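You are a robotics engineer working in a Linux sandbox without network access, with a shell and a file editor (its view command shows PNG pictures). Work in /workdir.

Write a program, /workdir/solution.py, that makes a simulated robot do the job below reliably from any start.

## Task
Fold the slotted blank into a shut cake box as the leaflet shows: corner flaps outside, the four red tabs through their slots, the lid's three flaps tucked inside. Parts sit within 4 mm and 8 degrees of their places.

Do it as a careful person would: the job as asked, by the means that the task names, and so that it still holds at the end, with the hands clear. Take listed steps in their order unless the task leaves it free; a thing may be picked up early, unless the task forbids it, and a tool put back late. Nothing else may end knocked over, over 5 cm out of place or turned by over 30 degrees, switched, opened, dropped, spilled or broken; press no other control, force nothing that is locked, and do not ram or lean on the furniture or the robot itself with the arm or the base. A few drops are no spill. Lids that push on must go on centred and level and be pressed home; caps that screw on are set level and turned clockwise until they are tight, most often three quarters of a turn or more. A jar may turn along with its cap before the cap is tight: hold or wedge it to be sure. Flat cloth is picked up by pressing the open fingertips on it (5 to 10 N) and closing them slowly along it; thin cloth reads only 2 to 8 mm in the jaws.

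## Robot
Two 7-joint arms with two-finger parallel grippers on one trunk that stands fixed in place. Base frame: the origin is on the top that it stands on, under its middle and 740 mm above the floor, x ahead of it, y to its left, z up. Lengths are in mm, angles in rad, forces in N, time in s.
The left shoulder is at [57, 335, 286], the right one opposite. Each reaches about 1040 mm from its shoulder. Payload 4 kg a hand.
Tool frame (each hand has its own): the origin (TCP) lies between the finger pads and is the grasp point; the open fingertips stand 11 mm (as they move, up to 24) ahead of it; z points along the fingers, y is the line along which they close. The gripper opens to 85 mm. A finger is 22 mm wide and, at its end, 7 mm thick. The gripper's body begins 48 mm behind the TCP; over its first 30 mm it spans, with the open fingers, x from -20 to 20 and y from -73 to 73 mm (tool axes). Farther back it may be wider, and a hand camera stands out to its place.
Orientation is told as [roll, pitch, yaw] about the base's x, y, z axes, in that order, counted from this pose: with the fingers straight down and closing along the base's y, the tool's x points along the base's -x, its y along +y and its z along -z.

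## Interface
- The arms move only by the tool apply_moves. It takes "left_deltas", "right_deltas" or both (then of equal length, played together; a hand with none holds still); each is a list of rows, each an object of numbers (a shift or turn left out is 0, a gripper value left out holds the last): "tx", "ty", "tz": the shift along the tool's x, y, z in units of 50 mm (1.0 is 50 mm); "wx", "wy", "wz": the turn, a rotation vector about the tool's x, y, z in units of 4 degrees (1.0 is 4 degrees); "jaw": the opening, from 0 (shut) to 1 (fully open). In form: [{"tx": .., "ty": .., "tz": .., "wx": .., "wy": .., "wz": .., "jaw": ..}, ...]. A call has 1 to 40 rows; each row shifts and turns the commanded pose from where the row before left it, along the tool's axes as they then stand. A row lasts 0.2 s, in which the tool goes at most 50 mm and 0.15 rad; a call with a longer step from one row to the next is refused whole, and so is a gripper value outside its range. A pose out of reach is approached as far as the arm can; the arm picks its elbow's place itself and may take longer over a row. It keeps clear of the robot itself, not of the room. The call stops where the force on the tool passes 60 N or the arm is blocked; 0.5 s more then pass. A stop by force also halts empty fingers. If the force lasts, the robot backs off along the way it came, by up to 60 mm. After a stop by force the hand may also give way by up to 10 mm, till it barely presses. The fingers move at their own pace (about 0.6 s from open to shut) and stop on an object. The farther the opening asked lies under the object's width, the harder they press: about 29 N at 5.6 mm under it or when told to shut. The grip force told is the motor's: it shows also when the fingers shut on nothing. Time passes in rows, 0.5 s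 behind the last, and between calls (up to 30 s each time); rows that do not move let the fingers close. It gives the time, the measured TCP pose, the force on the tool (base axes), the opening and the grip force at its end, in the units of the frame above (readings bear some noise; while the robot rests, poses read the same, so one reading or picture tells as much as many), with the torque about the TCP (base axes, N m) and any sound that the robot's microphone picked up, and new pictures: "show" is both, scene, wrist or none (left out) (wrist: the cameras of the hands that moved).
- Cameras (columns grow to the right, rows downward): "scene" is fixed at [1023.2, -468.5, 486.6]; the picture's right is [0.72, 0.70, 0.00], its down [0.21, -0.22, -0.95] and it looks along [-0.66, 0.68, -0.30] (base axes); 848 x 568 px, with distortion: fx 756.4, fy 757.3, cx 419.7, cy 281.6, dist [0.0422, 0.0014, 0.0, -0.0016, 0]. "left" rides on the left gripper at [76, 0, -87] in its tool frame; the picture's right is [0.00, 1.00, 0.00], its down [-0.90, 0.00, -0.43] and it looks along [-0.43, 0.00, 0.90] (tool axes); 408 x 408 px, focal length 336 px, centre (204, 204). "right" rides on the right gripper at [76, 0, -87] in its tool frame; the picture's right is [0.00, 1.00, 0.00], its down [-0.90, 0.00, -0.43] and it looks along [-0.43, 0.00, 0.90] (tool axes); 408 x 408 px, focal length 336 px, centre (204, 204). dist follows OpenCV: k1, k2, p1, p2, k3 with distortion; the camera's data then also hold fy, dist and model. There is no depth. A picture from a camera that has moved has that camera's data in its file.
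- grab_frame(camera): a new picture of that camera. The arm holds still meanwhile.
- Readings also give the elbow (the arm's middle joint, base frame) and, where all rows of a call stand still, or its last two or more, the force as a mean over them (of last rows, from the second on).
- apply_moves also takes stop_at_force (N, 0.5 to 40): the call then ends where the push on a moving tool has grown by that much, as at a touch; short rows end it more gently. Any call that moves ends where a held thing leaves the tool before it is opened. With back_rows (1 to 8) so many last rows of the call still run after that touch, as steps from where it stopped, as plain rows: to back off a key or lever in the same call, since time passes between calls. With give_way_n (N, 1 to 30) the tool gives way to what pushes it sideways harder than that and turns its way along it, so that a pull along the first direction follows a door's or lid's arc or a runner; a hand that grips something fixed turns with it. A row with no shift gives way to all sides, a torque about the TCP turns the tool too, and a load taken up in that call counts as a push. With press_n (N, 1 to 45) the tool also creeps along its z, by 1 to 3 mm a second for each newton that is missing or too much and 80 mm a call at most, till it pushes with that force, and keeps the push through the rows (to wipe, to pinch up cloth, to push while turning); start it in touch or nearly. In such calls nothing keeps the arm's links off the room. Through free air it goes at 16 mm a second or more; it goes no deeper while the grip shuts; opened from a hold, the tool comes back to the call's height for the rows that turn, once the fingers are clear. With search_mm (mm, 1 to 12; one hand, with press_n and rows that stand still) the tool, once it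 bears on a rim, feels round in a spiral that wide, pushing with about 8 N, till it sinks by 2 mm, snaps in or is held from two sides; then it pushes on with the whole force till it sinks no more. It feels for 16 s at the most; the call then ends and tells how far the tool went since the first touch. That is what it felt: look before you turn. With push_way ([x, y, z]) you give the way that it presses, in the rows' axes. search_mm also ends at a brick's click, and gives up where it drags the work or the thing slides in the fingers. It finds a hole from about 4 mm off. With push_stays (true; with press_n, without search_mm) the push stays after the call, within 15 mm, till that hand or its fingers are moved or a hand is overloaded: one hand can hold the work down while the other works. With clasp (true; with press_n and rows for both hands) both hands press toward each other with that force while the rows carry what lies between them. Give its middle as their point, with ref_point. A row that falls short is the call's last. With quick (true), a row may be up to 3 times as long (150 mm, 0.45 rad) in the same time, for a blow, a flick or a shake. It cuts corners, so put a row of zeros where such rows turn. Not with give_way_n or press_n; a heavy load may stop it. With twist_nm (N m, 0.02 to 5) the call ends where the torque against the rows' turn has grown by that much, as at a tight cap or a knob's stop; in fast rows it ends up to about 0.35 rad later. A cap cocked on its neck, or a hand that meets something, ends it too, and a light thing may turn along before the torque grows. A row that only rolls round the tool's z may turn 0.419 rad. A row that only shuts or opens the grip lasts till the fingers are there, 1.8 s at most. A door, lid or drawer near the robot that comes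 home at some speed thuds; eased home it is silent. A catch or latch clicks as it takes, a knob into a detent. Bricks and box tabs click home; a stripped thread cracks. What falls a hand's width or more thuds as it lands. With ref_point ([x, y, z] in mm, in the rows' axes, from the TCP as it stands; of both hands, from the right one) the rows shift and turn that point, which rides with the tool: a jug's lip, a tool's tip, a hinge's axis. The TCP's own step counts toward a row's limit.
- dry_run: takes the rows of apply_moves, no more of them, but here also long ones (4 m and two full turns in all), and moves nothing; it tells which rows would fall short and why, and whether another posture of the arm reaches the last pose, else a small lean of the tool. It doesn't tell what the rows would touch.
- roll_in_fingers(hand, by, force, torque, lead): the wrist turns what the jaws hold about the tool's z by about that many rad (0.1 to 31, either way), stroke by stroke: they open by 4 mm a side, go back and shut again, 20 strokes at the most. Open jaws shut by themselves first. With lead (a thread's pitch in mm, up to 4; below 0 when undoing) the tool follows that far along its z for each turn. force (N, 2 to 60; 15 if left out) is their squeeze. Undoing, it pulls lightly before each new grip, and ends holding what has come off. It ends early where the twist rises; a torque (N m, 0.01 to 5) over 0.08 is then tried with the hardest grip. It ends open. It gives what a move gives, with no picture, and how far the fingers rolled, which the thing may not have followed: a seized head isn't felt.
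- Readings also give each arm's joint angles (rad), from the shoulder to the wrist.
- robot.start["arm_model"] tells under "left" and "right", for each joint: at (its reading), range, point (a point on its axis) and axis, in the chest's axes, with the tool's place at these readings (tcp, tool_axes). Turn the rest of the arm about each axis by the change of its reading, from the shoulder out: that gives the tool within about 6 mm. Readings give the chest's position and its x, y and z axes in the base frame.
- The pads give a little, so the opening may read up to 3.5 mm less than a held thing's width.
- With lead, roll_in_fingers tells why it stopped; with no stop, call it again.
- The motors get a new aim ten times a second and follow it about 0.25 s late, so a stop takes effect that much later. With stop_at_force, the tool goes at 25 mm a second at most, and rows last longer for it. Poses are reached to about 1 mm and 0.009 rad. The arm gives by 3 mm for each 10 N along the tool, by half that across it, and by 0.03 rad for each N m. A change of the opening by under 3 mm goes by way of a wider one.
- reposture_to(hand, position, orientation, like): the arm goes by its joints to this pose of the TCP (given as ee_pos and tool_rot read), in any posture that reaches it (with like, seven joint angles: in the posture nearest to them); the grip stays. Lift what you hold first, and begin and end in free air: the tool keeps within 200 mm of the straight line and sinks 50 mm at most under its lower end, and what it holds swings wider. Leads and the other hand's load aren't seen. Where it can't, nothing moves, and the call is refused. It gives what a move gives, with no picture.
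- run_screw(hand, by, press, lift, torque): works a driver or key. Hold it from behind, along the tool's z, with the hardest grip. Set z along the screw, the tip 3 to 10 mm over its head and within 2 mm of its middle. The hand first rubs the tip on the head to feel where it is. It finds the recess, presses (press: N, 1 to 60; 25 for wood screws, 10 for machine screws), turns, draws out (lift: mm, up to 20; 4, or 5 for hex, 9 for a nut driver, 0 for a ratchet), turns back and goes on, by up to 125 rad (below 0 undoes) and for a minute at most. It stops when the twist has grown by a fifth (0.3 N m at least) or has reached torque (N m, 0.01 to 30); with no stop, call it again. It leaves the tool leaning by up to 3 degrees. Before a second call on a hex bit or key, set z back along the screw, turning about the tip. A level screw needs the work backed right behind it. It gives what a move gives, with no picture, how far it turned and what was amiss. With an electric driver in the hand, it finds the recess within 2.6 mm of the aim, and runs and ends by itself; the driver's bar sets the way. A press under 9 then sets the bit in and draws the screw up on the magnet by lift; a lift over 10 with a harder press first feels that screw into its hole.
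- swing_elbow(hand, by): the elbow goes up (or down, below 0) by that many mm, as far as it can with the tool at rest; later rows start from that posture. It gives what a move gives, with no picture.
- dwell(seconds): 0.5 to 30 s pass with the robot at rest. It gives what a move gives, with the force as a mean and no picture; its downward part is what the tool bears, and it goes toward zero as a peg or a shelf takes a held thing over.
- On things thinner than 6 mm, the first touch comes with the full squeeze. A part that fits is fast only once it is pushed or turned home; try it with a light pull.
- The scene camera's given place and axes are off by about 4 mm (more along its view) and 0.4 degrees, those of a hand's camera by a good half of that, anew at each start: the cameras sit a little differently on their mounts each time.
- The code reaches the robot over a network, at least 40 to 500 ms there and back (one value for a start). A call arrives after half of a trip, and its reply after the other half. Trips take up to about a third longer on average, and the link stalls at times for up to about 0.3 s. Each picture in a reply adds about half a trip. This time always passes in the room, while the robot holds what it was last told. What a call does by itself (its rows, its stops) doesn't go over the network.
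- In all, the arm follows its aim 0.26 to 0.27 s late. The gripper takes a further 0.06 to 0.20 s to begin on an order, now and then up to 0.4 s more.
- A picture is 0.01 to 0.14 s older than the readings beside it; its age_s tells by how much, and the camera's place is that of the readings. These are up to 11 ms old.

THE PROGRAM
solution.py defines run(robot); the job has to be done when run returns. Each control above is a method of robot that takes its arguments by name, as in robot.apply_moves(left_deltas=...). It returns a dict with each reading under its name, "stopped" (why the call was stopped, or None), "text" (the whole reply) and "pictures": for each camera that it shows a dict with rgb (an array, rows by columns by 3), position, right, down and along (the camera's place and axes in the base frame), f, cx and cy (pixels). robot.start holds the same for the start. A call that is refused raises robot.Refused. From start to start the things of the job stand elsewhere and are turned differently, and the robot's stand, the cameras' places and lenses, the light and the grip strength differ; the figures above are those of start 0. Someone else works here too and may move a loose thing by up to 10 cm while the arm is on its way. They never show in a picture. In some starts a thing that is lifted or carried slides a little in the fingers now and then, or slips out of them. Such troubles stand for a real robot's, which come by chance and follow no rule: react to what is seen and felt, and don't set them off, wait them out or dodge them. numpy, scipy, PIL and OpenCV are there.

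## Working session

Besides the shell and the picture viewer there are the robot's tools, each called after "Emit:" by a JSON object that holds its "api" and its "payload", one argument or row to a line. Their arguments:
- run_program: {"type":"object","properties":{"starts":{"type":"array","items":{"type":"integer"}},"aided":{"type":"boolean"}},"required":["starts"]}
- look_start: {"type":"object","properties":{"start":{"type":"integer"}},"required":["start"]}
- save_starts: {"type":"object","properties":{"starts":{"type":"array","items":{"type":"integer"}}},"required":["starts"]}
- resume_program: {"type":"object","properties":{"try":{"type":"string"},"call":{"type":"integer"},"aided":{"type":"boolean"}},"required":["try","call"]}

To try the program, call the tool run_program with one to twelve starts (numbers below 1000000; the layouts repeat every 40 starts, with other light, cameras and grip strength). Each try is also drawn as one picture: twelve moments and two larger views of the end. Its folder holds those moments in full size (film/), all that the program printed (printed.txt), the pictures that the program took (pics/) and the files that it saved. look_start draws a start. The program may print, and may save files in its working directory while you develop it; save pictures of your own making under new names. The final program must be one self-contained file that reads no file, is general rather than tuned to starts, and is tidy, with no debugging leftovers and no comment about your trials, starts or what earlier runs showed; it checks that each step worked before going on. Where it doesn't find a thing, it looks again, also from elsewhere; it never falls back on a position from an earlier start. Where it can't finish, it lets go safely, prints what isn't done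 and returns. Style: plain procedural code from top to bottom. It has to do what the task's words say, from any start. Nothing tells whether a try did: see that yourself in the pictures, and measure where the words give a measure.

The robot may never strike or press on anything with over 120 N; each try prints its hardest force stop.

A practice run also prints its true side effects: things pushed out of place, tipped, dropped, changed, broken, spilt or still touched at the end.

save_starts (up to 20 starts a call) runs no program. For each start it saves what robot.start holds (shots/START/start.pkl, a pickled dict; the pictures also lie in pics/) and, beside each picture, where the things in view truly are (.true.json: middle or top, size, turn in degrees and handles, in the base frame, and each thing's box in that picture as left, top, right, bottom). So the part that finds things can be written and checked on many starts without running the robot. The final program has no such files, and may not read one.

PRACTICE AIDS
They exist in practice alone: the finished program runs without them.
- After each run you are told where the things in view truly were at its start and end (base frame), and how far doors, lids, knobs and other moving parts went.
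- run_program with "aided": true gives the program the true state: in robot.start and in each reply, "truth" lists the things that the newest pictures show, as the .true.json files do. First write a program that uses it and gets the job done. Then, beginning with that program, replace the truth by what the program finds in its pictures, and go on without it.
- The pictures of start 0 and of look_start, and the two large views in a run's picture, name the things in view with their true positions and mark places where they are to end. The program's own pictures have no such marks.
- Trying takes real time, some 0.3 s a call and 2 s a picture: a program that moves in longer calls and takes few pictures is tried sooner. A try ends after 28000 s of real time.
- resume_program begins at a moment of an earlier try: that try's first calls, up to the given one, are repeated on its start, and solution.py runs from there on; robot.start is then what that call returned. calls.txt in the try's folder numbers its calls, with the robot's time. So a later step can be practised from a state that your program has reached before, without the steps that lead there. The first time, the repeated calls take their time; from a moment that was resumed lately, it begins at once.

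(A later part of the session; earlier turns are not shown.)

```bash
cd /workdir/src; cat g_plan.py i_run.py
```

```text
# ---------------------------------------------------------------- planning

def way_rooms(hand, ways, grounds):
    """The room that each way leaves this arm with the blank at each pose, and where its wrist is then."""
    tools = grounds[:, None, None] @ np.array([way['keys'] for way in ways])
    joints, elbows = usual_posture(hand, tools)
    rooms = joint_room(joints).min(-1)
    rooms[np.ptp(joints[..., 4] + joints[..., 6], axis=-1) > 3.5] = -1
    usable = rooms > 0
    balls = arm_balls(hand, tools[usable], elbows[usable], max(way['opening'] for way in ways))
    rooms[usable] = np.minimum(rooms[usable], air_room(hand, balls).min(-1))
    return np.minimum(rooms, [way['room'] for way in ways]), tools[:, :, -1, :3, 3] - WRIST_TO_TCP * tools[:, :, -1, :3, 2]


def worth(rooms):
    return np.where(rooms > 0, np.sqrt(np.clip(rooms, 0, 1)) + 0.5, -1)


def score_tables(job, grounds):
    """For each pose of the blank, scores by working hand, working way and holding way."""
    work, hold = job['work'], job['hold']
    costs = np.array([way['cost'] for way in work] or [0])[:, None] + ([way['cost'] for way in hold] or [0])
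    works = {hand: way_rooms(hand, work, grounds) for hand in HANDS if work}
    holds = {hand: way_rooms(hand, hold, grounds) for hand in HANDS if hold}
    firsts = 'first' in job and score_tables(job['first'], grounds)
    for index, card in enumerate(card_room(job['dots'], job['rests'], grounds)):
        tables = []
        for worker in HANDS:
            rooms = np.full(costs.shape, card)
            if work:
                rooms = np.minimum(rooms, works[worker][0][index][:, None])
            if hold:
                rooms = np.minimum(rooms, holds[OTHER[worker]][0][index])
            if work and hold:
                spread = works[worker][1][index][:, None] - holds[OTHER[worker]][1][index]
                uncrossed = (-SIDES[worker] * spread[..., 1] + 0.4 * np.abs(spread[..., 0]) - 60) / 80
                rooms = np.minimum.reduce([rooms, job['pairs'], uncrossed])
            tables.append(worth(rooms) - costs)
        yield np.minimum(tables, next(firsts).max(2)[::-1, None] if firsts else np.inf)


def place_scores(job, places):
    """The best score that a job can have with the blank at each of these places."""
    grounds = on_table(places)
    scores = np.full(len(places), -1.0)
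    usable = np.flatnonzero(card_room(job['dots'], job['rests'], grounds) > 0) if job['work'] or job['hold'] else []
    for first in range(0, len(usable), 40):
        chunk = usable[first:first + 40]
        scores[chunk] = [table.max() for table in score_tables(job, grounds[chunk])]
    return scores


def placed(path, ground):
    return [(ground @ tool, opening, pace) for tool, opening, pace in path]


def try_way(hand, way, ground, other=None):
    """Follows a way in and out. Returns the arm's balls where it bears on the card, or None."""
    path, leave = placed(way['path'], ground), placed(way['leave'], ground)
    room, joints = trace(hand, usual_posture(hand, path[0][0])[0], path[0][0], path[1:], other)
    if room <= 0 or trace(hand, joints, path[-1][0], leave, other)[0] <= 0:
        return None
    return arm_balls(hand, path[-1][0], forward(hand, joints)[1], path[-1][1])


def plan_job(job, place, whim=0.0, only=None):
    """The best choice of hands and ways that survives being followed, or None. A whim varies the choice."""
    if not job['work'] and not job['hold']:
        return None
    ground = on_table(place)
    scores = next(score_tables(job, ground[None]))
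    scores += (scores > 0) * whim * (DICE.random((2, scores.shape[1], 1)) + DICE.random((2, 1, scores.shape[2])))
    if only:
        scores, scores[only] = np.full(scores.shape, -1.0), scores[only]
    for _ in range(25):
        hand, work, hold = np.unravel_index(np.argmax(scores), scores.shape)
        if scores[hand, work, hold] <= 0:
            break
        worker = HANDS[hand]
        working, holding = (ways[index] if ways else None for ways, index in ((job['work'], work), (job['hold'], hold)))
        held = holding and try_way(OTHER[worker], holding, ground)
        first = 'first' in job and held is not None and plan_job(job['first'], place, whim, (1 - hand, hold))
        if holding and held is None or first is None:
            scores[hand, :, hold] = -1
        elif working and try_way(worker, working, ground, held) is None:
            scores[hand, work] -= 0.05 if try_way(worker, working, ground) is not None else 2
            scores[hand, :, hold] -= 0.05
            scores[hand, work, hold] = -1
        else:
            return {'worker': worker, 'work': working, 'hold': holding, 'steady': first and first['hold'],
                    'score': scores[hand, work, hold]}
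    return None


# ---------------------------------------------------------------- choosing a better place for the blank

PLACE_STEP = np.array([25.0, 25.0, 15.0])
NEW_GRIP = 40.0


def carry_ways(shape):
    """Ways to pinch the blank, which can turn it too, and ways to drag it under a fingertip."""
    pinches, drags = [], []
    for side in SIDES:
        if shape[f'{side} wall'] > 78:
            pinches += pinch_ways(shape, f'{side} wall', (-20, 15), (25, 42) if shape['tipped'] else (-36, -18, 0, 18, 36))
        if shape[f'{side} dust flap'] > 78 and shape['tipped']:
            pinches += pinch_ways(shape, f'{side} dust flap', (62,), (-30, -10, 10))
    if shape['back wall'] == shape['tipped']:
        drags += press_ways([shape], 'lid', [(0, 160, 2), (0, 225, 2)], 0.3, FLOOR_PUSH, DRAG_AXES)
    if not shape['tipped']:
        drags += press_ways([shape], 'base', [(0, -35, 2), (0, 35, 2)], 0.2, FLOOR_PUSH, DRAG_AXES)
    return [{**way, 'turns': ways is pinches} for ways in (pinches, drags) for way in ways if way['room'] > 0]


def carry_costs(tolls, turns, start):
    """The least cost of bringing the blank from the start to each place, by grip, and with the hands off."""
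    held, loose = np.full(tolls.shape, np.inf, 'f4'), np.full(tolls.shape[1:], np.inf, 'f4')
    loose[start] = 0
    while True:
        near = ndimage.minimum_filter(held, (1, 3, 3, 1), mode='nearest')
        near[turns] = ndimage.minimum_filter(near[turns], (1, 1, 1, 3), mode='nearest')
        better = np.minimum(near, loose + NEW_GRIP) + tolls
        if not (better < held).any():
            return held, loose
        held, loose = better, np.minimum(loose, better.min(0))


def carry_legs(held, loose, turns, start, goal):
    """The cheapest grips, each with its cells, that lead from the start to the goal."""
    legs, cell = [], goal
    while cell != start:
        grip, cells = int(np.argmin(held[(slice(None), *cell)])), [cell]
        while True:
            steps = itertools.product((0, -1, 1), (0, -1, 1), (0, -1, 1) if turns[grip] else (0,))
            around = [tuple(np.clip(np.add(cell, step), 0, np.array(loose.shape) - 1)) for step in steps]
            before = min(around, key=lambda near: held[grip][near])
            if loose[cell] + NEW_GRIP <= held[grip][before]:
                break
            cell = before
            cells.insert(0, cell)
        legs.insert(0, (grip, cells))
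    return legs


def place_values(stages, places):
    """How much of the coming work can be done, and how easily, with the blank at each place."""
    values, going, weight = np.zeros(len(places)), np.ones(len(places), bool), 1.0
    for jobs in stages:
        scores = np.array([place_scores(job, places[going]) for job in jobs])
        values[going] += weight * (np.clip(scores, 0, 1.2) ** 2).sum(0) + 6 * (weight == 1) * scores.max(0).clip(0, 1.1) ** 2
        going[going], weight = (scores > 0.6).all(0), 0.8
        if not going.any():
            break
    return values


def carrying(way, places):
    """A way to take hold, extended to move the blank through some places, in the frame of the first."""
    shifts = np.linalg.inv(on_table(places[0])) @ on_table(places)
    tool, opening, _ = way['path'][-1]
    path = [(shift @ tool, opening, STEADY if way['turns'] else SLOW) for shift in shifts[1:]]
    return {**way, 'leave': path + [path[-1]] * 2 + placed(way['leave'], shifts[-1])}


def plan_carry(shape, place, stages, shunned):
    """Grips that take the blank to a good place for the coming work: a list of (hand, way, places)."""
    low, high = np.minimum(-1, (np.array([60, -280]) - place[:2]) // 25), np.maximum(1, (np.array([430, 280]) - place[:2]) // 25)
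    places = place + PLACE_STEP * np.moveaxis(np.mgrid[low[0]:high[0] + 1, low[1]:high[1] + 1, -12:13], 0, -1)
    start, dots = (int(-low[0]), int(-low[1]), 12), card_dots(shape)[::3]
    rests = np.array(BACK_RESTS if shape['tipped'] else BASE_RESTS + [(0, 100, 0)], float)
    card = card_room(dots, rests, on_table(places))
    card[(card <= 0) & (card > card[start] - 0.1)] = 0.01
    ways = carry_ways(shape)
    grips = list(itertools.product(HANDS, ways))
    turns = np.array([way['turns'] for _, way in grips])
    rooms = np.full((len(grips), *card.shape), -1.0, 'f4')
    cells = np.argwhere(card > 0) if turns.any() else np.argwhere((card > 0) & (places[..., 2] == place[2]))
    for chunk in np.array_split(cells, len(cells) // 300 + 1):
        chunk = tuple(chunk.T)
        rooms[(slice(None), *chunk)] = np.hstack([way_rooms(hand, ways, on_table(places[chunk]))[0] for hand in HANDS]).T
    rooms = np.minimum(rooms, card)
    costs = np.array([way['cost'] + (0.3 if way['turns'] else 1.0) for _, way in grips])[:, None, None, None]
    tolls = np.where(rooms > 0, costs + 0.4 / rooms.clip(0.03, 1), np.inf).astype('f4')
    held, loose = carry_costs(tolls, turns, start)
    tried = np.any([np.abs((on_table(places) - on_table(spot)) @ [100, 0, 0, 1]).max(-1) < 12 for spot in shunned], 0)
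    values, cells = np.zeros(card.shape), DICE.permutation(np.argwhere(np.isfinite(loose) & ~tried))
    for first in range(0, len(cells), 500):
        chunk = tuple(cells[first:first + 500].T)
        values[chunk] = place_values(stages, places[chunk])
        if values.max() > 7.5:
            break
    for _ in range(12):
        gains = np.where(values > 0, values - loose / NEW_GRIP, -np.inf)
        goal = np.unravel_index(np.argmax(gains), gains.shape)
        if not np.isfinite(gains[goal]):
            break
        if not any(plan_job(job, places[goal]) for job in stages[0]):
            values[goal] = 0
            continue
        legs = []
        for grip, cells in carry_legs(held, loose, turns, start, goal):
            (hand, way), track = grips[grip], places[tuple(np.transpose(cells))]
            track[1:-1] = (track[:-2] + track[1:-1] + track[2:]) / 3
            if try_way(hand, carrying(way, track), on_table(track[0])) is None:
                tolls[grip] = np.inf
                held, loose = carry_costs(tolls, turns, start)
                break
            legs.append((hand, way, track))
        else:
            return legs
    raise RuntimeError('no place for the next fold can be reached')




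# ---------------------------------------------------------------- doing the work

TAB_HOLDS_S = 700


def press(robot, hand, push, idle):
    """Goes on, a little at a time, until the fingertips push with about this force. Returns whether they do."""
    arm, way = ARM[hand], unit(push)
    for _ in range(5):
        missing = (push + arm['force'] - idle) @ way
        if missing < 0.2 * np.linalg.norm(push):
            return True
        deeper = pose(min(4 if way[2] < -0.9 else 1.5, missing / 2.5) * way)
        arm['ground'] = deeper @ arm['ground']
        play(robot, hand, [(deeper @ arm['tool'], arm['opening'], 2.0)])
    return False


def begin(robot, hand, way):
    """Takes a hand from its parking place to the card, aims by its camera, and follows a way."""
    arm = ARM[hand]
    travel(robot, hand, *placed(way['path'], on_table(BOX['place']))[0][:2])
    aim(robot, hand)
    arm.update(ground=on_table(BOX['place']), way=way, since=BOX['time'])
    idle = arm['force']
    play(robot, hand, placed(way['path'][1:], arm['ground']))
    if way['press'] is not None and not press(robot, hand, arm['ground'][:3, :3] @ way['press'], idle) and way['press'][2]:
        raise RuntimeError(f'the {hand} hand found nothing to press on')
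    note('  way', hand, *way.get('name', ''), 'F', ((arm['force'] - idle) @ arm['ground'][:3, :3]).round())


def leave(robot, hand):
    arm = ARM[hand]
    play(robot, hand, placed(arm['way']['leave'], arm['ground']))
    arm['way'] = None


def expect(changes):
    """Takes it that some creases were turned as planned, until the pictures tell, and doubts the tabs on them."""
    BOX['shape'] = {**BOX['shape'], **changes}
    tabs = [name.replace('corner flap', 'tab') for name, angle in changes.items() if 'corner' in name and angle < 80]
    doubt(1.5, [*changes, *tabs])


def carry_out(robot, job, plan):
    """Does a job with one hand holding and the other working, and looks at what came of it."""
    worker, holder, before = plan['worker'], OTHER[plan['worker']], (BOX['place'], BOX['shape'])
    if plan['steady']:
        begin(robot, worker, plan['steady'])
    begin(robot, holder, plan['hold'])
    if 'tipped' in job['changes']:
        expect({name: job['after'][name] for name in ('tipped', 'back wall')})
        BOX['place'] = place_of(on_table(BOX['place']) @ on_table(job['shift']))
        doubt(3)
    if plan['steady']:
        leave(robot, worker)
        park(robot, worker)
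    if plan['work']:
        begin(robot, worker, plan['work'])
        expect(job['changes'])
        BOX['pushed home'].update({name: BOX['time'] for name in job['changes'] if 'corner' in name and plan['work']['press'] is not None})
        if 'holder leaves first' in job:
            leave(robot, holder)
        leave(robot, worker)
        inspect(robot, worker)
        park(robot, worker)
    if ARM[holder]['way']:
        leave(robot, holder)
    inspect(robot, holder)
    park(robot, holder)
    take_stock(robot, [before] * ('tipped' in job['changes']))


def relocate(robot, stages, shunned):
    """Moves the blank to where both hands can do the coming work."""
    for hand, way, track in plan_carry(BOX['shape'], BOX['place'], stages, shunned):
        note('carry', hand, 'pinch' if way['turns'] else 'drag', track[0].round(), '->', track[-1].round())
        before, error = (BOX['place'], BOX['shape']), BOX['place'] - track[0]
        error[2] = wrap(error[2])
        if np.abs(error).max() > 15:
            return
        track = track + error * np.linspace([1, 1, 1], [0, 0, not way['turns']], len(track))
        begin(robot, hand, carrying(way, track))
        BOX['place'] = track[-1]
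        doubt(6)
        leave(robot, hand)
        inspect(robot, hand)
        park(robot, hand)
        take_stock(robot, [before])


def let_go(robot):
    """Takes both hands off the card, straight back along their fingers, and parks them."""
    for hand in sorted(HANDS, key=lambda hand: -ARM[hand]['since']):
        arm = ARM[hand]
        if arm['way']:
            opening, arm['way'] = arm['way']['opening'], None
            play(robot, hand, [(arm['tool'], opening, SLOW)] * 2 + [(drawn_back(arm['tool'], 90), opening, STEADY)])
    park_both(robot)


def coming_stages(jobs):
    """These jobs, and the jobs of the next two steps as they will be by then."""
    stages, shape = [jobs], dict(BOX['shape'])
    for _ in range(2):
        for job in stages[-1]:
            shape.update(job['changes'])
        make, parts = next_step(shape)
        if parts:
            stages.append([make(dict(shape), part) for part in parts])
    return stages


def advance(robot, make, parts, whim, shunned):
    """Does the easiest of these parts, or else moves the blank. Returns the part that was worked on."""
    jobs = [make(dict(BOX['shape']), part) for part in parts]
    plans = [plan_job(job, BOX['place'], whim) for job in jobs]
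    scores = [plan['score'] if plan else 0 for plan in plans]
    best = int(np.argmax(scores))
    if scores[best] <= (0 if shunned else 0.6):
        shunned.append(BOX['place'])
        return relocate(robot, coming_stages(jobs), shunned)
    for hand in HANDS:
        calibrate(robot, hand)
    note(make.__name__, parts[best], plans[best]['worker'], '%.2f' % scores[best])
    carry_out(robot, jobs[best], plans[best])
    shunned.clear()
    return parts[best]


def fold_box(robot):
    """Works through the leaflet, each time from the first step that the pictures show as not done."""
    tries, troubles, shunned = {}, 0, []
    while True:
        checkpoint(robot)
        tired = [flap for flap, time in BOX['pushed home'].items() if BOX['time'] - time > TAB_HOLDS_S and BOX['shape']['lid'] < 20]
        make, parts = next_step(BOX['shape'], tired)
        if not parts:
            return
        failed = max(tries.get((make, part), 0) for part in parts)
        if failed > 4 or len(shunned) > 5:
            raise RuntimeError(f'repeated tries did not fold: {", ".join(map(str, parts))}')
        try:
            part = advance(robot, make, parts, 0.1 * min(3, failed + troubles), shunned)
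            tries[make, part] = tries.get((make, part), 0) + 1
        except (RuntimeError, robot.Refused) as trouble:
            note('TROUBLE', trouble, loud=True)
            troubles += 1
            if troubles > 8:
                raise
            let_go(robot)
            doubt(4)
            take_stock(robot, [])


def wake_up(robot):
    """Maps the room from the first pictures, lifts the hands over what stands on the table and looks round."""
    take_readings(robot.start)
    for hand in HANDS:
        ARM[hand].update(tool=ARM[hand]['measured'], opening=FULLY_OPEN, way=None, since=0)
    views = [take_view(robot.start['pictures'][camera], camera) for camera in CAMERAS]
    map_room(views, [], [ARM[hand]['tool'][:3, 3] for hand in HANDS])
    for hand in HANDS:
        arm = ARM[hand]
        room = trace(hand, arm['joints'], arm['tool'], [(arm['tool'], FULLY_OPEN, FAST)], room='fixed')[0]
        for rise in np.arange(320 - arm['tool'][2, 3], 10, -20):
            path = [(pose(rise * Z) @ arm['tool'], FULLY_OPEN, FAST)]
            if trace(hand, arm['joints'], arm['tool'], path, room='fixed')[0] >= min(room, 0.1):
                play(robot, hand, path)
                break
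    survey(robot, views, [])


def run(robot):
    try:
        wake_up(robot)
        fold_box(robot)
        print('The box is folded and shut.')
    except (RuntimeError, robot.Refused) as trouble:
        print('Not done:', trouble)
        try:
            let_go(robot)
        except (RuntimeError, robot.Refused) as trouble:
            print('The hands are off the card, but not parked:', trouble)
```

```bash
cd /workdir/src; cat h_eye.py h_card.py
```

```text
# ---------------------------------------------------------------- pictures

# Colours as log(red / green), log(blue / green), counted from those of the table's top.
PALETTE = {'table': (0, 0), 'white': (0.05, 0.02), 'floor': (0.10, -0.11), 'card': (0.20, -0.30), 'mast': (0, 0.16)}
NOTHING, TAN, GREEN, RED, PRINTED, CUT = range(6)
CAMERAS = ('scene', *HANDS)
CAMERA_MOUNT = pose([75.7, 0, -86.9], np.array([[0, -0.9027, -0.4303], [1, 0, 0], [0, -0.4303, 0.9027]]))
LENS = {camera: {'tints': np.zeros((200, 200), 'f4'), 'error': np.zeros(6)} for camera in CAMERAS}


def step_up(values, middle, width):
    return np.clip(0.5 + (values - middle) / width, 0, 1)


def tints_of(rgb, blur):
    logs = np.log(cv2.GaussianBlur(rgb, (0, 0), blur) + 4)
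    return logs[..., ::2] - logs[..., 1:2]


def colour_cast(camera):
    """The table's colour in a camera: the shift that best lays the palette over all that it has seen."""
    shares = cv2.GaussianBlur(LENS[camera]['tints'], (0, 0), 1) ** 0.4
    match = sum(np.roll(shares, np.rint(-100 * np.array(tint)).astype(int), (0, 1)) * (1 + (name == 'table'))
                for name, tint in PALETTE.items())
    return np.array(np.unravel_index(np.argmax(match), match.shape), 'f4') / 100 - 0.995


def camera_pose(view):
    error = LENS[view['camera']]['error']
    return view['pose'] @ pose(error[:3], Rotation.from_rotvec(error[3:], degrees=True).as_matrix())


def project(view, points):
    """The pixels of some points, and how far ahead of the camera they lie."""
    camera = camera_pose(view)
    local = (points - camera[:3, 3]) @ camera[:3, :3]
    return view['f'] * local[..., :2] / np.maximum(local[..., 2:], 1) + view['centre'], local[..., 2]


def sample(image, pixels):
    """An image's values at an array of pixels; 0 outside of it."""
    flat = pixels.reshape(-1, 2).astype('f4').clip(-9, 9999)
    rows = np.pad(flat, ((0, 512 - len(flat) % 512), (0, 0))).reshape(-1, 512, 2)
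    values = cv2.remap(image, rows, None, cv2.INTER_LINEAR)
    return values.reshape(-1, *image.shape[2:])[:len(flat)].reshape(*pixels.shape[:-1], *image.shape[2:])


def finger_mask(view, hand):
    """The pixels that a hand's fingers and their links cover."""
    mask, half, tip = np.zeros(view['rgb'].shape[:2], 'u1'), ARM[hand]['gap'] / 2, fingertips_ahead(ARM[hand]['gap'])
    finger = [(11.5, half - 1, tip + 0.5), (11.5, half + 8, tip + 0.5), (13, half + 14, tip - 9), (13, half + 16, tip - 46),
              (11.5, half - 1, tip - 46)]
    links = [(20, half, tip - 44), (20, half + 20, tip - 44), (20, 74, tip - 80), (20, 0, tip - 84)]
    for part, side in itertools.product((finger, links), (1, -1)):
        corners = [(face * x, side * y, z) for x, y, z in part for face in (1, -1)]
        pixels, depths = project(view, moved(ARM[hand]['measured'], corners))
        if depths.min() > 10:
            cv2.fillConvexPoly(mask, cv2.convexHull(np.rint(pixels).astype('i4')), 1)
    return mask


def ball_mask(view, centres, radii):
    mask = np.zeros(view['rgb'].shape[:2], 'u1')
    for pixel, depth, radius in zip(*project(view, centres), radii):
        if depth > radius + 5:
            stretch = np.sqrt(1 + ((pixel - view['centre']) ** 2).sum() / view['f'] ** 2)
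            size = stretch * view['f'] * radius / np.sqrt(depth ** 2 - radius ** 2)
            if stretch < 2.5:
                cv2.circle(mask, pixel.astype(int).tolist(), int(size), 1, -1)
    return mask


def take_view(picture, camera):
    """A picture without its distortion, with the camera's data and with what the robot hides of it."""
    rgb, f, centre = np.ascontiguousarray(picture['rgb']), picture['f'], np.array([picture['cx'], picture['cy']])
    if picture.get('dist') is not None:
        lens = [np.array([[f, 0, centre[0]], [0, fy, centre[1]], [0, 0, 1]]) for fy in (picture['fy'], f)]
        rgb = cv2.undistort(rgb, lens[0], np.array(picture['dist'], float), None, lens[1])
    view = {'camera': camera, 'f': f, 'centre': centre - 0.5, 'rgb': rgb.astype('f4'),
            'pose': pose(picture['position'], np.column_stack([picture[name] for name in ('right', 'down', 'along')]))}
    if camera in HANDS:
        view['pose'][:3, 3] = (ARM[camera]['measured'] @ CAMERA_MOUNT)[:3, 3]
    view['fingers'] = finger_mask(view, 'left') | finger_mask(view, 'right')
    view['arms'] = np.max([ball_mask(view, standing_balls(hand)[FINGER_BALLS - 2:], RADII[FINGER_BALLS - 2:] + 5)
                           for hand in HANDS if hand != camera], 0)
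    usable = ((view['fingers'] | view['arms']) == 0) & (rgb.max(-1) > 35) & (rgb.max(-1) < 250)
    LENS[camera]['tints'] += np.histogram2d(*tints_of(view['rgb'], 1.6)[usable][::3].T, bins=200, range=[(-1, 1)] * 2)[0]
    return view


def develop(view):
    """Adds how much each pixel looks like card, like the table or like the floor, and whether it is in plain sight."""
    cast = colour_cast(view['camera'])
    soft, (warm, blue) = tints_of(view['rgb'], 1.6) - cast, np.moveaxis(tints_of(view['rgb'], 0.7) - cast, -1, 0)
    free = 1 - view['fingers']
    red, green = free * step_up(warm, 0.55, 0.3), free * step_up(-warm, 0.3, 0.3)
    tan = free * step_up(1.55 * warm - 2.3 * blue, 0.67, 0.3) * (1 - red) * (1 - green)
    lit = free * (view['rgb'][..., 1] > 30 + 35 * view['arms'])
    for name, reach in (('table', 0.024), ('floor', 0.035)):
        view[name] = lit * step_up(-np.linalg.norm(soft - np.float32(PALETTE[name]), axis=-1), -reach, 0.012)
    hidden = view['fingers'] | view['arms'] | ball_mask(view, ROOM['screens'], np.full(len(ROOM['screens']), 1.8 * CELL))
    view['looks'] = np.dstack([1 - tan - green - red, tan, green, red])
    view['open'] = np.maximum.reduce([1 - hidden, view['table'], view['floor'], 1 - view['looks'][..., NOTHING]])
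    return view


# ---------------------------------------------------------------- seeing the card

NAMES = list(PANELS)
CREASES = NAMES[1:]
HALF_THICK = 0.8
CANVAS_LOW, CANVAS_SIZE, CANVAS_SCALE = np.array([-75, -65]), np.array([780, 760]), 4
MIDDLES = np.array([DOTS[name].mean(0) for name in NAMES], 'f4')


def paint(name):
    """A panel's looks on its inner face, on its outer face and on its cut edge."""
    faces = np.zeros((3, *CANVAS_SIZE[::-1]), 'u1')
    outline = np.array(PANELS[name][4])
    holes = [[(y, 8.7), (y + 7.7, 8.7), (y + 7.7, 30.3), (y, 30.3)] for y in (-32.9, 25.2) if name in ('left wall', 'right wall')]
    holes += [[(9 * np.cos(a), 66.2 - 7 * np.sin(a)) for a in np.linspace(0, np.pi, 9)]] * (name == 'front wall')
    for face, look in zip(faces, (TAN, {'base': TAN, 'lid': PRINTED, 'back wall': PRINTED}.get(name, GREEN), CUT)):
        for polygon, value in [(outline, look)] + [(hole, NOTHING) for hole in holes]:
            cv2.fillPoly(face, [np.rint((np.array(polygon) - CANVAS_LOW) * CANVAS_SCALE).astype('i4')], value)
    if name.endswith('tab'):
        faces[:2, ndimage.binary_erosion(faces[2], iterations=CANVAS_SCALE) & np.roll(faces[2] > 0, 11, 0)] = RED
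    return faces


def rim(name):
    """Points on a panel's outline, the outline's direction there, and the number of each point's side."""
    corners, rows = np.pad(np.array(PANELS[name][4], float), ((0, 0), (0, 1))), []
    for side, (a, b) in enumerate(zip(corners, np.roll(corners, -1, 0))):
        count = int(np.linalg.norm(b - a) / 4) + 1
        rows += [(*(a + (b - a) * share), *unit(b - a), side) for share in (np.arange(count) + 0.5) / count]
    return np.array(rows)


def rides_on(name, crease):
    return name == crease or name != 'base' and rides_on(PANELS[name][0], crease)


FACES = np.array([paint(name) for name in NAMES])
RIM = np.vstack([np.pad(rim(name), ((0, 0), (0, 1)), constant_values=index) for index, name in enumerate(NAMES)])
RIM_PANEL = RIM[:, 7].astype(int)
RIM_SIDE = 10 * RIM_PANEL + RIM[:, 6].astype(int)
RIDES = np.array([[rides_on(name, crease) for crease in CREASES] for name in NAMES], int)


def frames_at(place, shape):
    return on_table(place) @ np.array(list(panel_frames(shape).values()))


def cast(view, pixels, frames, panels=np.arange(len(NAMES))):
    """What these pixels should show of some panels, and how far ahead of the camera it lies."""
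    local = (np.linalg.inv(frames[panels]) @ camera_pose(view)).astype('f4')
    rays = np.pad((pixels.reshape(-1, 2) - view['centre']) / view['f'], ((0, 0), (0, 1)), constant_values=1).astype('f4')
    looks, depths = np.zeros(len(rays), 'u1'), np.full(len(rays), np.inf, 'f4')
    for panel, camera in zip(panels, local):
        eye, ways = camera[:3, 3], rays @ camera[:3, :3].T
        outer = int(eye[2] < 0)
        near, far = ((HALF_THICK * sign * (1 - 2 * outer) - eye[2]) / (ways[:, 2] + 1e-9) for sign in (1, -1))
        closest = ways @ (MIDDLES[panel] - eye) / (ways ** 2).sum(1)
        for face, depth in ((outer, near), (2, np.minimum(np.maximum(closest, near), far))):
            spots = (eye[:2] + depth[:, None] * ways[:, :2] - CANVAS_LOW) * CANVAS_SCALE + 0.5
            hits = np.flatnonzero((depth > 0) & (depth < depths) & (spots > 0).all(1) & (spots < CANVAS_SIZE).all(1))
            shown = FACES[panel, face, spots[hits, 1].astype(int), spots[hits, 0].astype(int)]
            hits = hits[shown > 0]
            looks[hits], depths[hits] = shown[shown > 0], depth[hits]
    return looks.reshape(pixels.shape[:-1]), depths.reshape(pixels.shape[:-1])


def likeness(view, pixels, plain=1.0):
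    """How well some pixels fit each look. Those that show neither card, table nor floor fit no card by so much."""
    looks = sample(view['looks'], pixels)
    if plain < 1:
        looks[..., NOTHING] = np.maximum(sample(view['table'], pixels) + sample(view['floor'], pixels),
                                         plain * looks[..., NOTHING] * sample(view['open'], pixels))
    either = looks[..., TAN, None] + looks[..., GREEN, None]
    return np.concatenate([looks, either, np.maximum(either, plain)], -1)


def picked(scores, looks):
    return np.take_along_axis(scores, looks[..., None].astype(int), -1)[..., 0]


def lid_lies_flat(shape):
    return shape['tipped'] == shape['back wall']


def with_crease(shape, crease, angle):
    """A shape with one crease turned. While the lid lies on the table, the back crease tips the tray."""
    return {**shape, crease: angle, **({'tipped': angle} if crease == 'back wall' and lid_lies_flat(shape) else {})}


def riders(crease):
    """The way in which each panel goes round with a crease: 1, 0 or -1."""
    return RIDES[:, CREASES.index(crease)] - 1 * (crease == 'back wall' and lid_lies_flat(BOX['shape']))


def on_the_table(crease):
    shape = BOX['shape']
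    return lid_lies_flat(shape) and (crease == 'lid' or crease == 'back wall' and shape['tipped'] in (0, 90))


# What is believed, as one vector with a covariance: the place, the creases, and each camera's error.
FIRST_CAMERA = 3 + len(CREASES)
FIRST_DOUBT = np.r_[8, 8, 4, [1.5] * len(CREASES), [4, 4, 7, 0.4, 0.4, 0.4], [2.5, 2.5, 2.5, 0.25, 0.25, 0.25] * 2]
DRIFT = np.r_[0.2, 0.2, 0.1, [0.4] * len(CREASES), [0.1, 0.1, 0.1, 0.01, 0.01, 0.01] * 3]
DOUBT = {'covariance': np.diag(FIRST_DOUBT ** 2), 'unseen': {}}
ANGLES = np.arange(0.0, 130, 3)


def belief():
    return np.r_[BOX['place'], [BOX['shape'][name] for name in CREASES], *[LENS[camera]['error'] for camera in CAMERAS]]


def believe(vector):
    BOX['place'] = vector[:3].copy()
    for crease, angle in zip(CREASES, vector[3:FIRST_CAMERA].tolist()):
        if not on_the_table(crease):
            BOX['shape'] = with_crease(BOX['shape'], crease, angle)
    for camera, error in zip(CAMERAS, vector[FIRST_CAMERA:].reshape(-1, 6)):
        LENS[camera]['error'] = error.copy()


def doubt(mm=0.0, creases=()):
    """Widens the doubt about the place, and marks creases as having to be seen anew."""
    extra = np.r_[mm, mm, mm / 2, [8 if name in creases else min(mm, 2) for name in CREASES], [0] * 18]
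    DOUBT['covariance'] = DOUBT['covariance'] + np.diag(extra ** 2)
    DOUBT['unseen'].update({name: np.zeros(len(ANGLES)) for name in CREASES if name in creases})


def too_small(view):
    return [name for name in CREASES if name.endswith('tab') and view['camera'] == 'scene']


def visible_edges(view, skipped=()):
    """Points on the card's edges that a view should show: their pixels and normals, the looks expected across
    them, how the belief moves them, and their weights."""
    frames, camera = frames_at(BOX['place'], BOX['shape']), camera_pose(view)
    points = moved(frames[RIM_PANEL], RIM[:, None, :3])[:, 0]
    pixels, depths = project(view, points)
    along = project(view, moved(frames[RIM_PANEL], RIM[:, None, :3] + RIM[:, None, 3:6])[:, 0])[0] - pixels
    normals = unit(along[:, ::-1] * [1, -1])
    shown = (depths > 40) & (sample(view['open'], pixels[:, None] + np.array([[-5], [0], [5]]) * normals[:, None]).min(1) > 0.5)
    shown &= np.linalg.norm(along, axis=1) * depths / view['f'] > 0.2
    shown &= ~np.any([riders(name)[RIM_PANEL] for name in (*skipped, *too_small(view))], 0)
    shown[shown] = cast(view, pixels[shown], frames)[1] > depths[shown] - 5
    expected = np.zeros((len(points), 15), 'u1')
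    expected[shown] = cast(view, pixels[shown, None] + np.linspace(-3.5, 3.5, 15)[:, None] * normals[shown, None], frames)[0]
    shown &= (expected[:, :, None] != expected[:, None]).mean((1, 2)) > 0.25
    points, pixels, depths, normals, expected = (array[shown] for array in (points, pixels, depths, normals, expected))
    local = (points - camera[:3, 3]) @ camera[:3, :3]
    pull = np.c_[normals, -(normals * local[:, :2]).sum(1) / depths] * (view['f'] / depths)[:, None]
    push, jacobian = pull @ camera[:3, :3].T, np.zeros((len(points), len(FIRST_DOUBT)))
    jacobian[:, :3] = np.c_[push[:, :2], np.radians(np.cross(points - [*BOX['place'][:2], 0], push)[:, 2])]
    for index, (crease, frame) in enumerate(zip(CREASES, frames[1:]), 3):
        turning = np.cross(points - frame[:3, 3], push) @ np.cross(frame[:3, 1], frame[:3, 2])
        jacobian[:, index] = np.radians(turning) * riders(crease)[RIM_PANEL[shown]] * (not on_the_table(crease))
    first = FIRST_CAMERA + 6 * CAMERAS.index(view['camera'])
    jacobian[:, first:first + 6] = np.c_[-pull, np.radians(np.cross(pull, local))]
    sharing = np.bincount(RIM_SIDE[shown])[RIM_SIDE[shown]]
    return pixels, normals, expected, jacobian, 1 / (0.5 ** 2 + sharing * (0.3 ** 2 + (0.35 * view['f'] / depths) ** 2))


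def match_profiles(view, pixels, normals, expected, reach):
    """Slides the looks expected across some edges along their normals. Colours tell which edge it is; as
    they bleed into shadows, the contrast then tells just where it lies. Returns offsets, and which were found."""
    steps = np.arange(-2 * reach - 6, 2 * reach + 7) / 2
    lines = pixels[:, None] + np.arange(-2 * reach - 13, 2 * reach + 14)[:, None] / 2 * normals[:, None]
    scores = likeness(view, lines)
    match = np.mean([picked(scores[:, k:k + len(steps)], expected[:, k, None]) for k in range(15)], 0)
    rough = np.argmax(match - 0.12 * np.abs(steps) / reach, 1)
    colours = np.lib.stride_tricks.sliding_window_view(sample(view['rgb'], lines), 15, 1)
    parts = (expected[..., None] == np.arange(CUT + 1)).astype('f4')
    parts = (parts - parts.mean(1, keepdims=True)) / np.sqrt(parts.sum(1, keepdims=True) + 0.5)
    contrast = np.sqrt(((colours @ parts[:, None]) ** 2).sum((2, 3)))
    near = (np.abs(steps - steps[rough, None]) <= 3) & (match > match.max(1, keepdims=True) - 0.35)
    best = np.argmax(contrast * near, 1).clip(1, len(steps) - 2)
    before, peak, after = contrast[np.arange(len(best))[:, None], best[:, None] + [-1, 0, 1]].T
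    offsets = steps[best] + 0.25 * ((after - before) / np.maximum(2 * peak - before - after, 1e-3)).clip(-2, 2)
    return offsets, (match.max(1) > 0.72) & (peak >= np.maximum(before, after)) & (peak > 8) & (np.abs(offsets) < reach)


def fit_edges(view, prior, reaches, skipped=()):
    """Moves the belief to suit a view's edges. Returns the new covariance, and which edge points then fit."""
    trust = np.linalg.inv(DOUBT['covariance'])
    for reach in reaches:
        *profiles, jacobian, weights = visible_edges(view, skipped)
        offsets, found = match_profiles(view, *profiles, reach)
        change, start = np.zeros(len(prior)), belief()
        for scale in np.geomspace(reach, 1 + reach / 8, 6):
            firm = weights * found / (1 + ((offsets - jacobian @ change) / scale) ** 2) ** 2
            sureness = trust + jacobian.T * firm @ jacobian
            change = np.linalg.solve(sureness, jacobian.T @ (firm * offsets) + trust @ (prior - start))
        believe(start + change)
    return np.linalg.inv(sureness), found & (np.abs(offsets - jacobian @ change) < 1.8)


def pixels_round(view, points, most):
    """A grid over the part of a view that some points take up, and the area that each grid point stands for."""
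    pixels, depths = project(view, points)
    size = np.array(view['open'].shape[::-1]) - 1
    low, high = (pixels.min(0) - 3).clip(0, size), (pixels.max(0) + 3).clip(0, size)
    step = max(1.0, np.sqrt(np.prod(high - low) / most))
    grid = np.moveaxis(np.mgrid[low[0]:high[0]:step, low[1]:high[1]:step], 0, -1).reshape(-1, 2)
    return grid[:len(grid) * (depths.min() > 20)], step ** 2


def scan_crease(view, crease):
    """For each angle of a crease, how many of a view's pixels would show what they do."""
    moving = np.flatnonzero(riders(crease))
    sweep = [frames_at(BOX['place'], with_crease(BOX['shape'], crease, angle)) for angle in ANGLES]
    reached = np.vstack([moved(frames[panel], DOTS[NAMES[panel]][::2]) for frames in sweep[::4] for panel in moving])
    pixels, area = pixels_round(view, reached, 3000)
    scores = likeness(view, pixels, 0.4 * (view['camera'] in HANDS))
    others, behind = cast(view, pixels, sweep[0], np.flatnonzero(riders(crease) == 0))
    drawn = [cast(view, pixels, frames, moving) for frames in sweep]
    return area * np.array([picked(scores, np.where(depths < behind, looks, others)).sum() for looks, depths in drawn])


def scan_creases(view):
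    """Turns each crease to the angle that the pictures speak for. Returns those that were turned."""
    turned = []
    for crease in CREASES:
        if crease == 'lid' and on_the_table(crease) or crease in too_small(view):
            continue
        scores, off = scan_crease(view, crease), np.abs(ANGLES - BOX['shape'][crease])
        if crease in DOUBT['unseen']:
            scores = DOUBT['unseen'][crease] = DOUBT['unseen'][crease] + scores
        slack = 4 + 250 / DOTS[crease][:, 1].max()
        needed = 30 + 0.05 * np.ptp(scores) if crease in DOUBT['unseen'] else 80 + 0.25 * np.ptp(scores)
        if scores.max() - scores[off <= slack].max() > needed:
            best = ANGLES[np.argmax(scores - 0.002 * np.ptp(scores) * off)]
            if crease == 'back wall' and lid_lies_flat(BOX['shape']):
                best = 0 if best < 10 else 90 if best > 80 else best
            note('      scan', view['camera'], crease, '%.0f -> %.0f' % (BOX['shape'][crease], best), 'gain %.0f of %.0f' % (scores.max() - scores[off <= slack].max(), np.ptp(scores)))
            BOX['shape'] = with_crease(BOX['shape'], crease, float(best))
            doubt(0, [crease])
            DOUBT['unseen'][crease] = scores
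            turned.append(crease)
    return turned


def crease_is_plain(crease):
    """Whether the pictures rule out every far angle of a crease and pin its edges down."""
    scores, length = DOUBT['unseen'][crease], DOTS[crease][:, 1].max()
    off, index = np.abs(ANGLES - BOX['shape'][crease]), 3 + CREASES.index(crease)
    spread = np.sqrt(DOUBT['covariance'][index, index]) * (not on_the_table(crease))
    return scores[off < 5].max() - scores[off > 12 + 300 / length].max() > 30 and spread < 0.6 + 50 / length


def agreement(view):
    """How many pixels in the card's outline show what they should, and how many something else for sure."""
    pixels, area = pixels_round(view, moved(on_table(BOX['place']), card_dots(BOX['shape'])[::3]), 6000)
    looks, scores = cast(view, pixels, frames_at(BOX['place'], BOX['shape']))[0], likeness(view, pixels, 0)
    agree = picked(scores, looks)[looks > 0].sum()
    return area * agree, area * (scores[looks > 0, :PRINTED].sum() - agree)


def observe(view, scan):
    """Takes a view into the belief, unless it gainsays it. Returns whether it did."""
    prior, before = belief(), (dict(BOX['shape']), dict(DOUBT['unseen']))
    DOUBT['covariance'] = DOUBT['covariance'] + np.diag(DRIFT ** 2)
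    fit_edges(view, prior, (18, 8), DOUBT['unseen'])
    for crease in scan_creases(view) if scan else ():
        prior[3 + CREASES.index(crease)] = BOX['shape'][crease]
    covariance, fitting = fit_edges(view, prior, (10, 5, 3))
    agree, clash = agreement(view)
    note_fit(view, fitting, agree, clash)
    if clash > 0.1 * agree + 150 or fitting.sum() < 0.4 * len(fitting) - 12:
        believe(prior)
        BOX['shape'], DOUBT['unseen'] = before
        return False
    DOUBT['covariance'] = covariance
    DOUBT['unseen'] = {crease: scores for crease, scores in DOUBT['unseen'].items() if not crease_is_plain(crease)}
    return True
```

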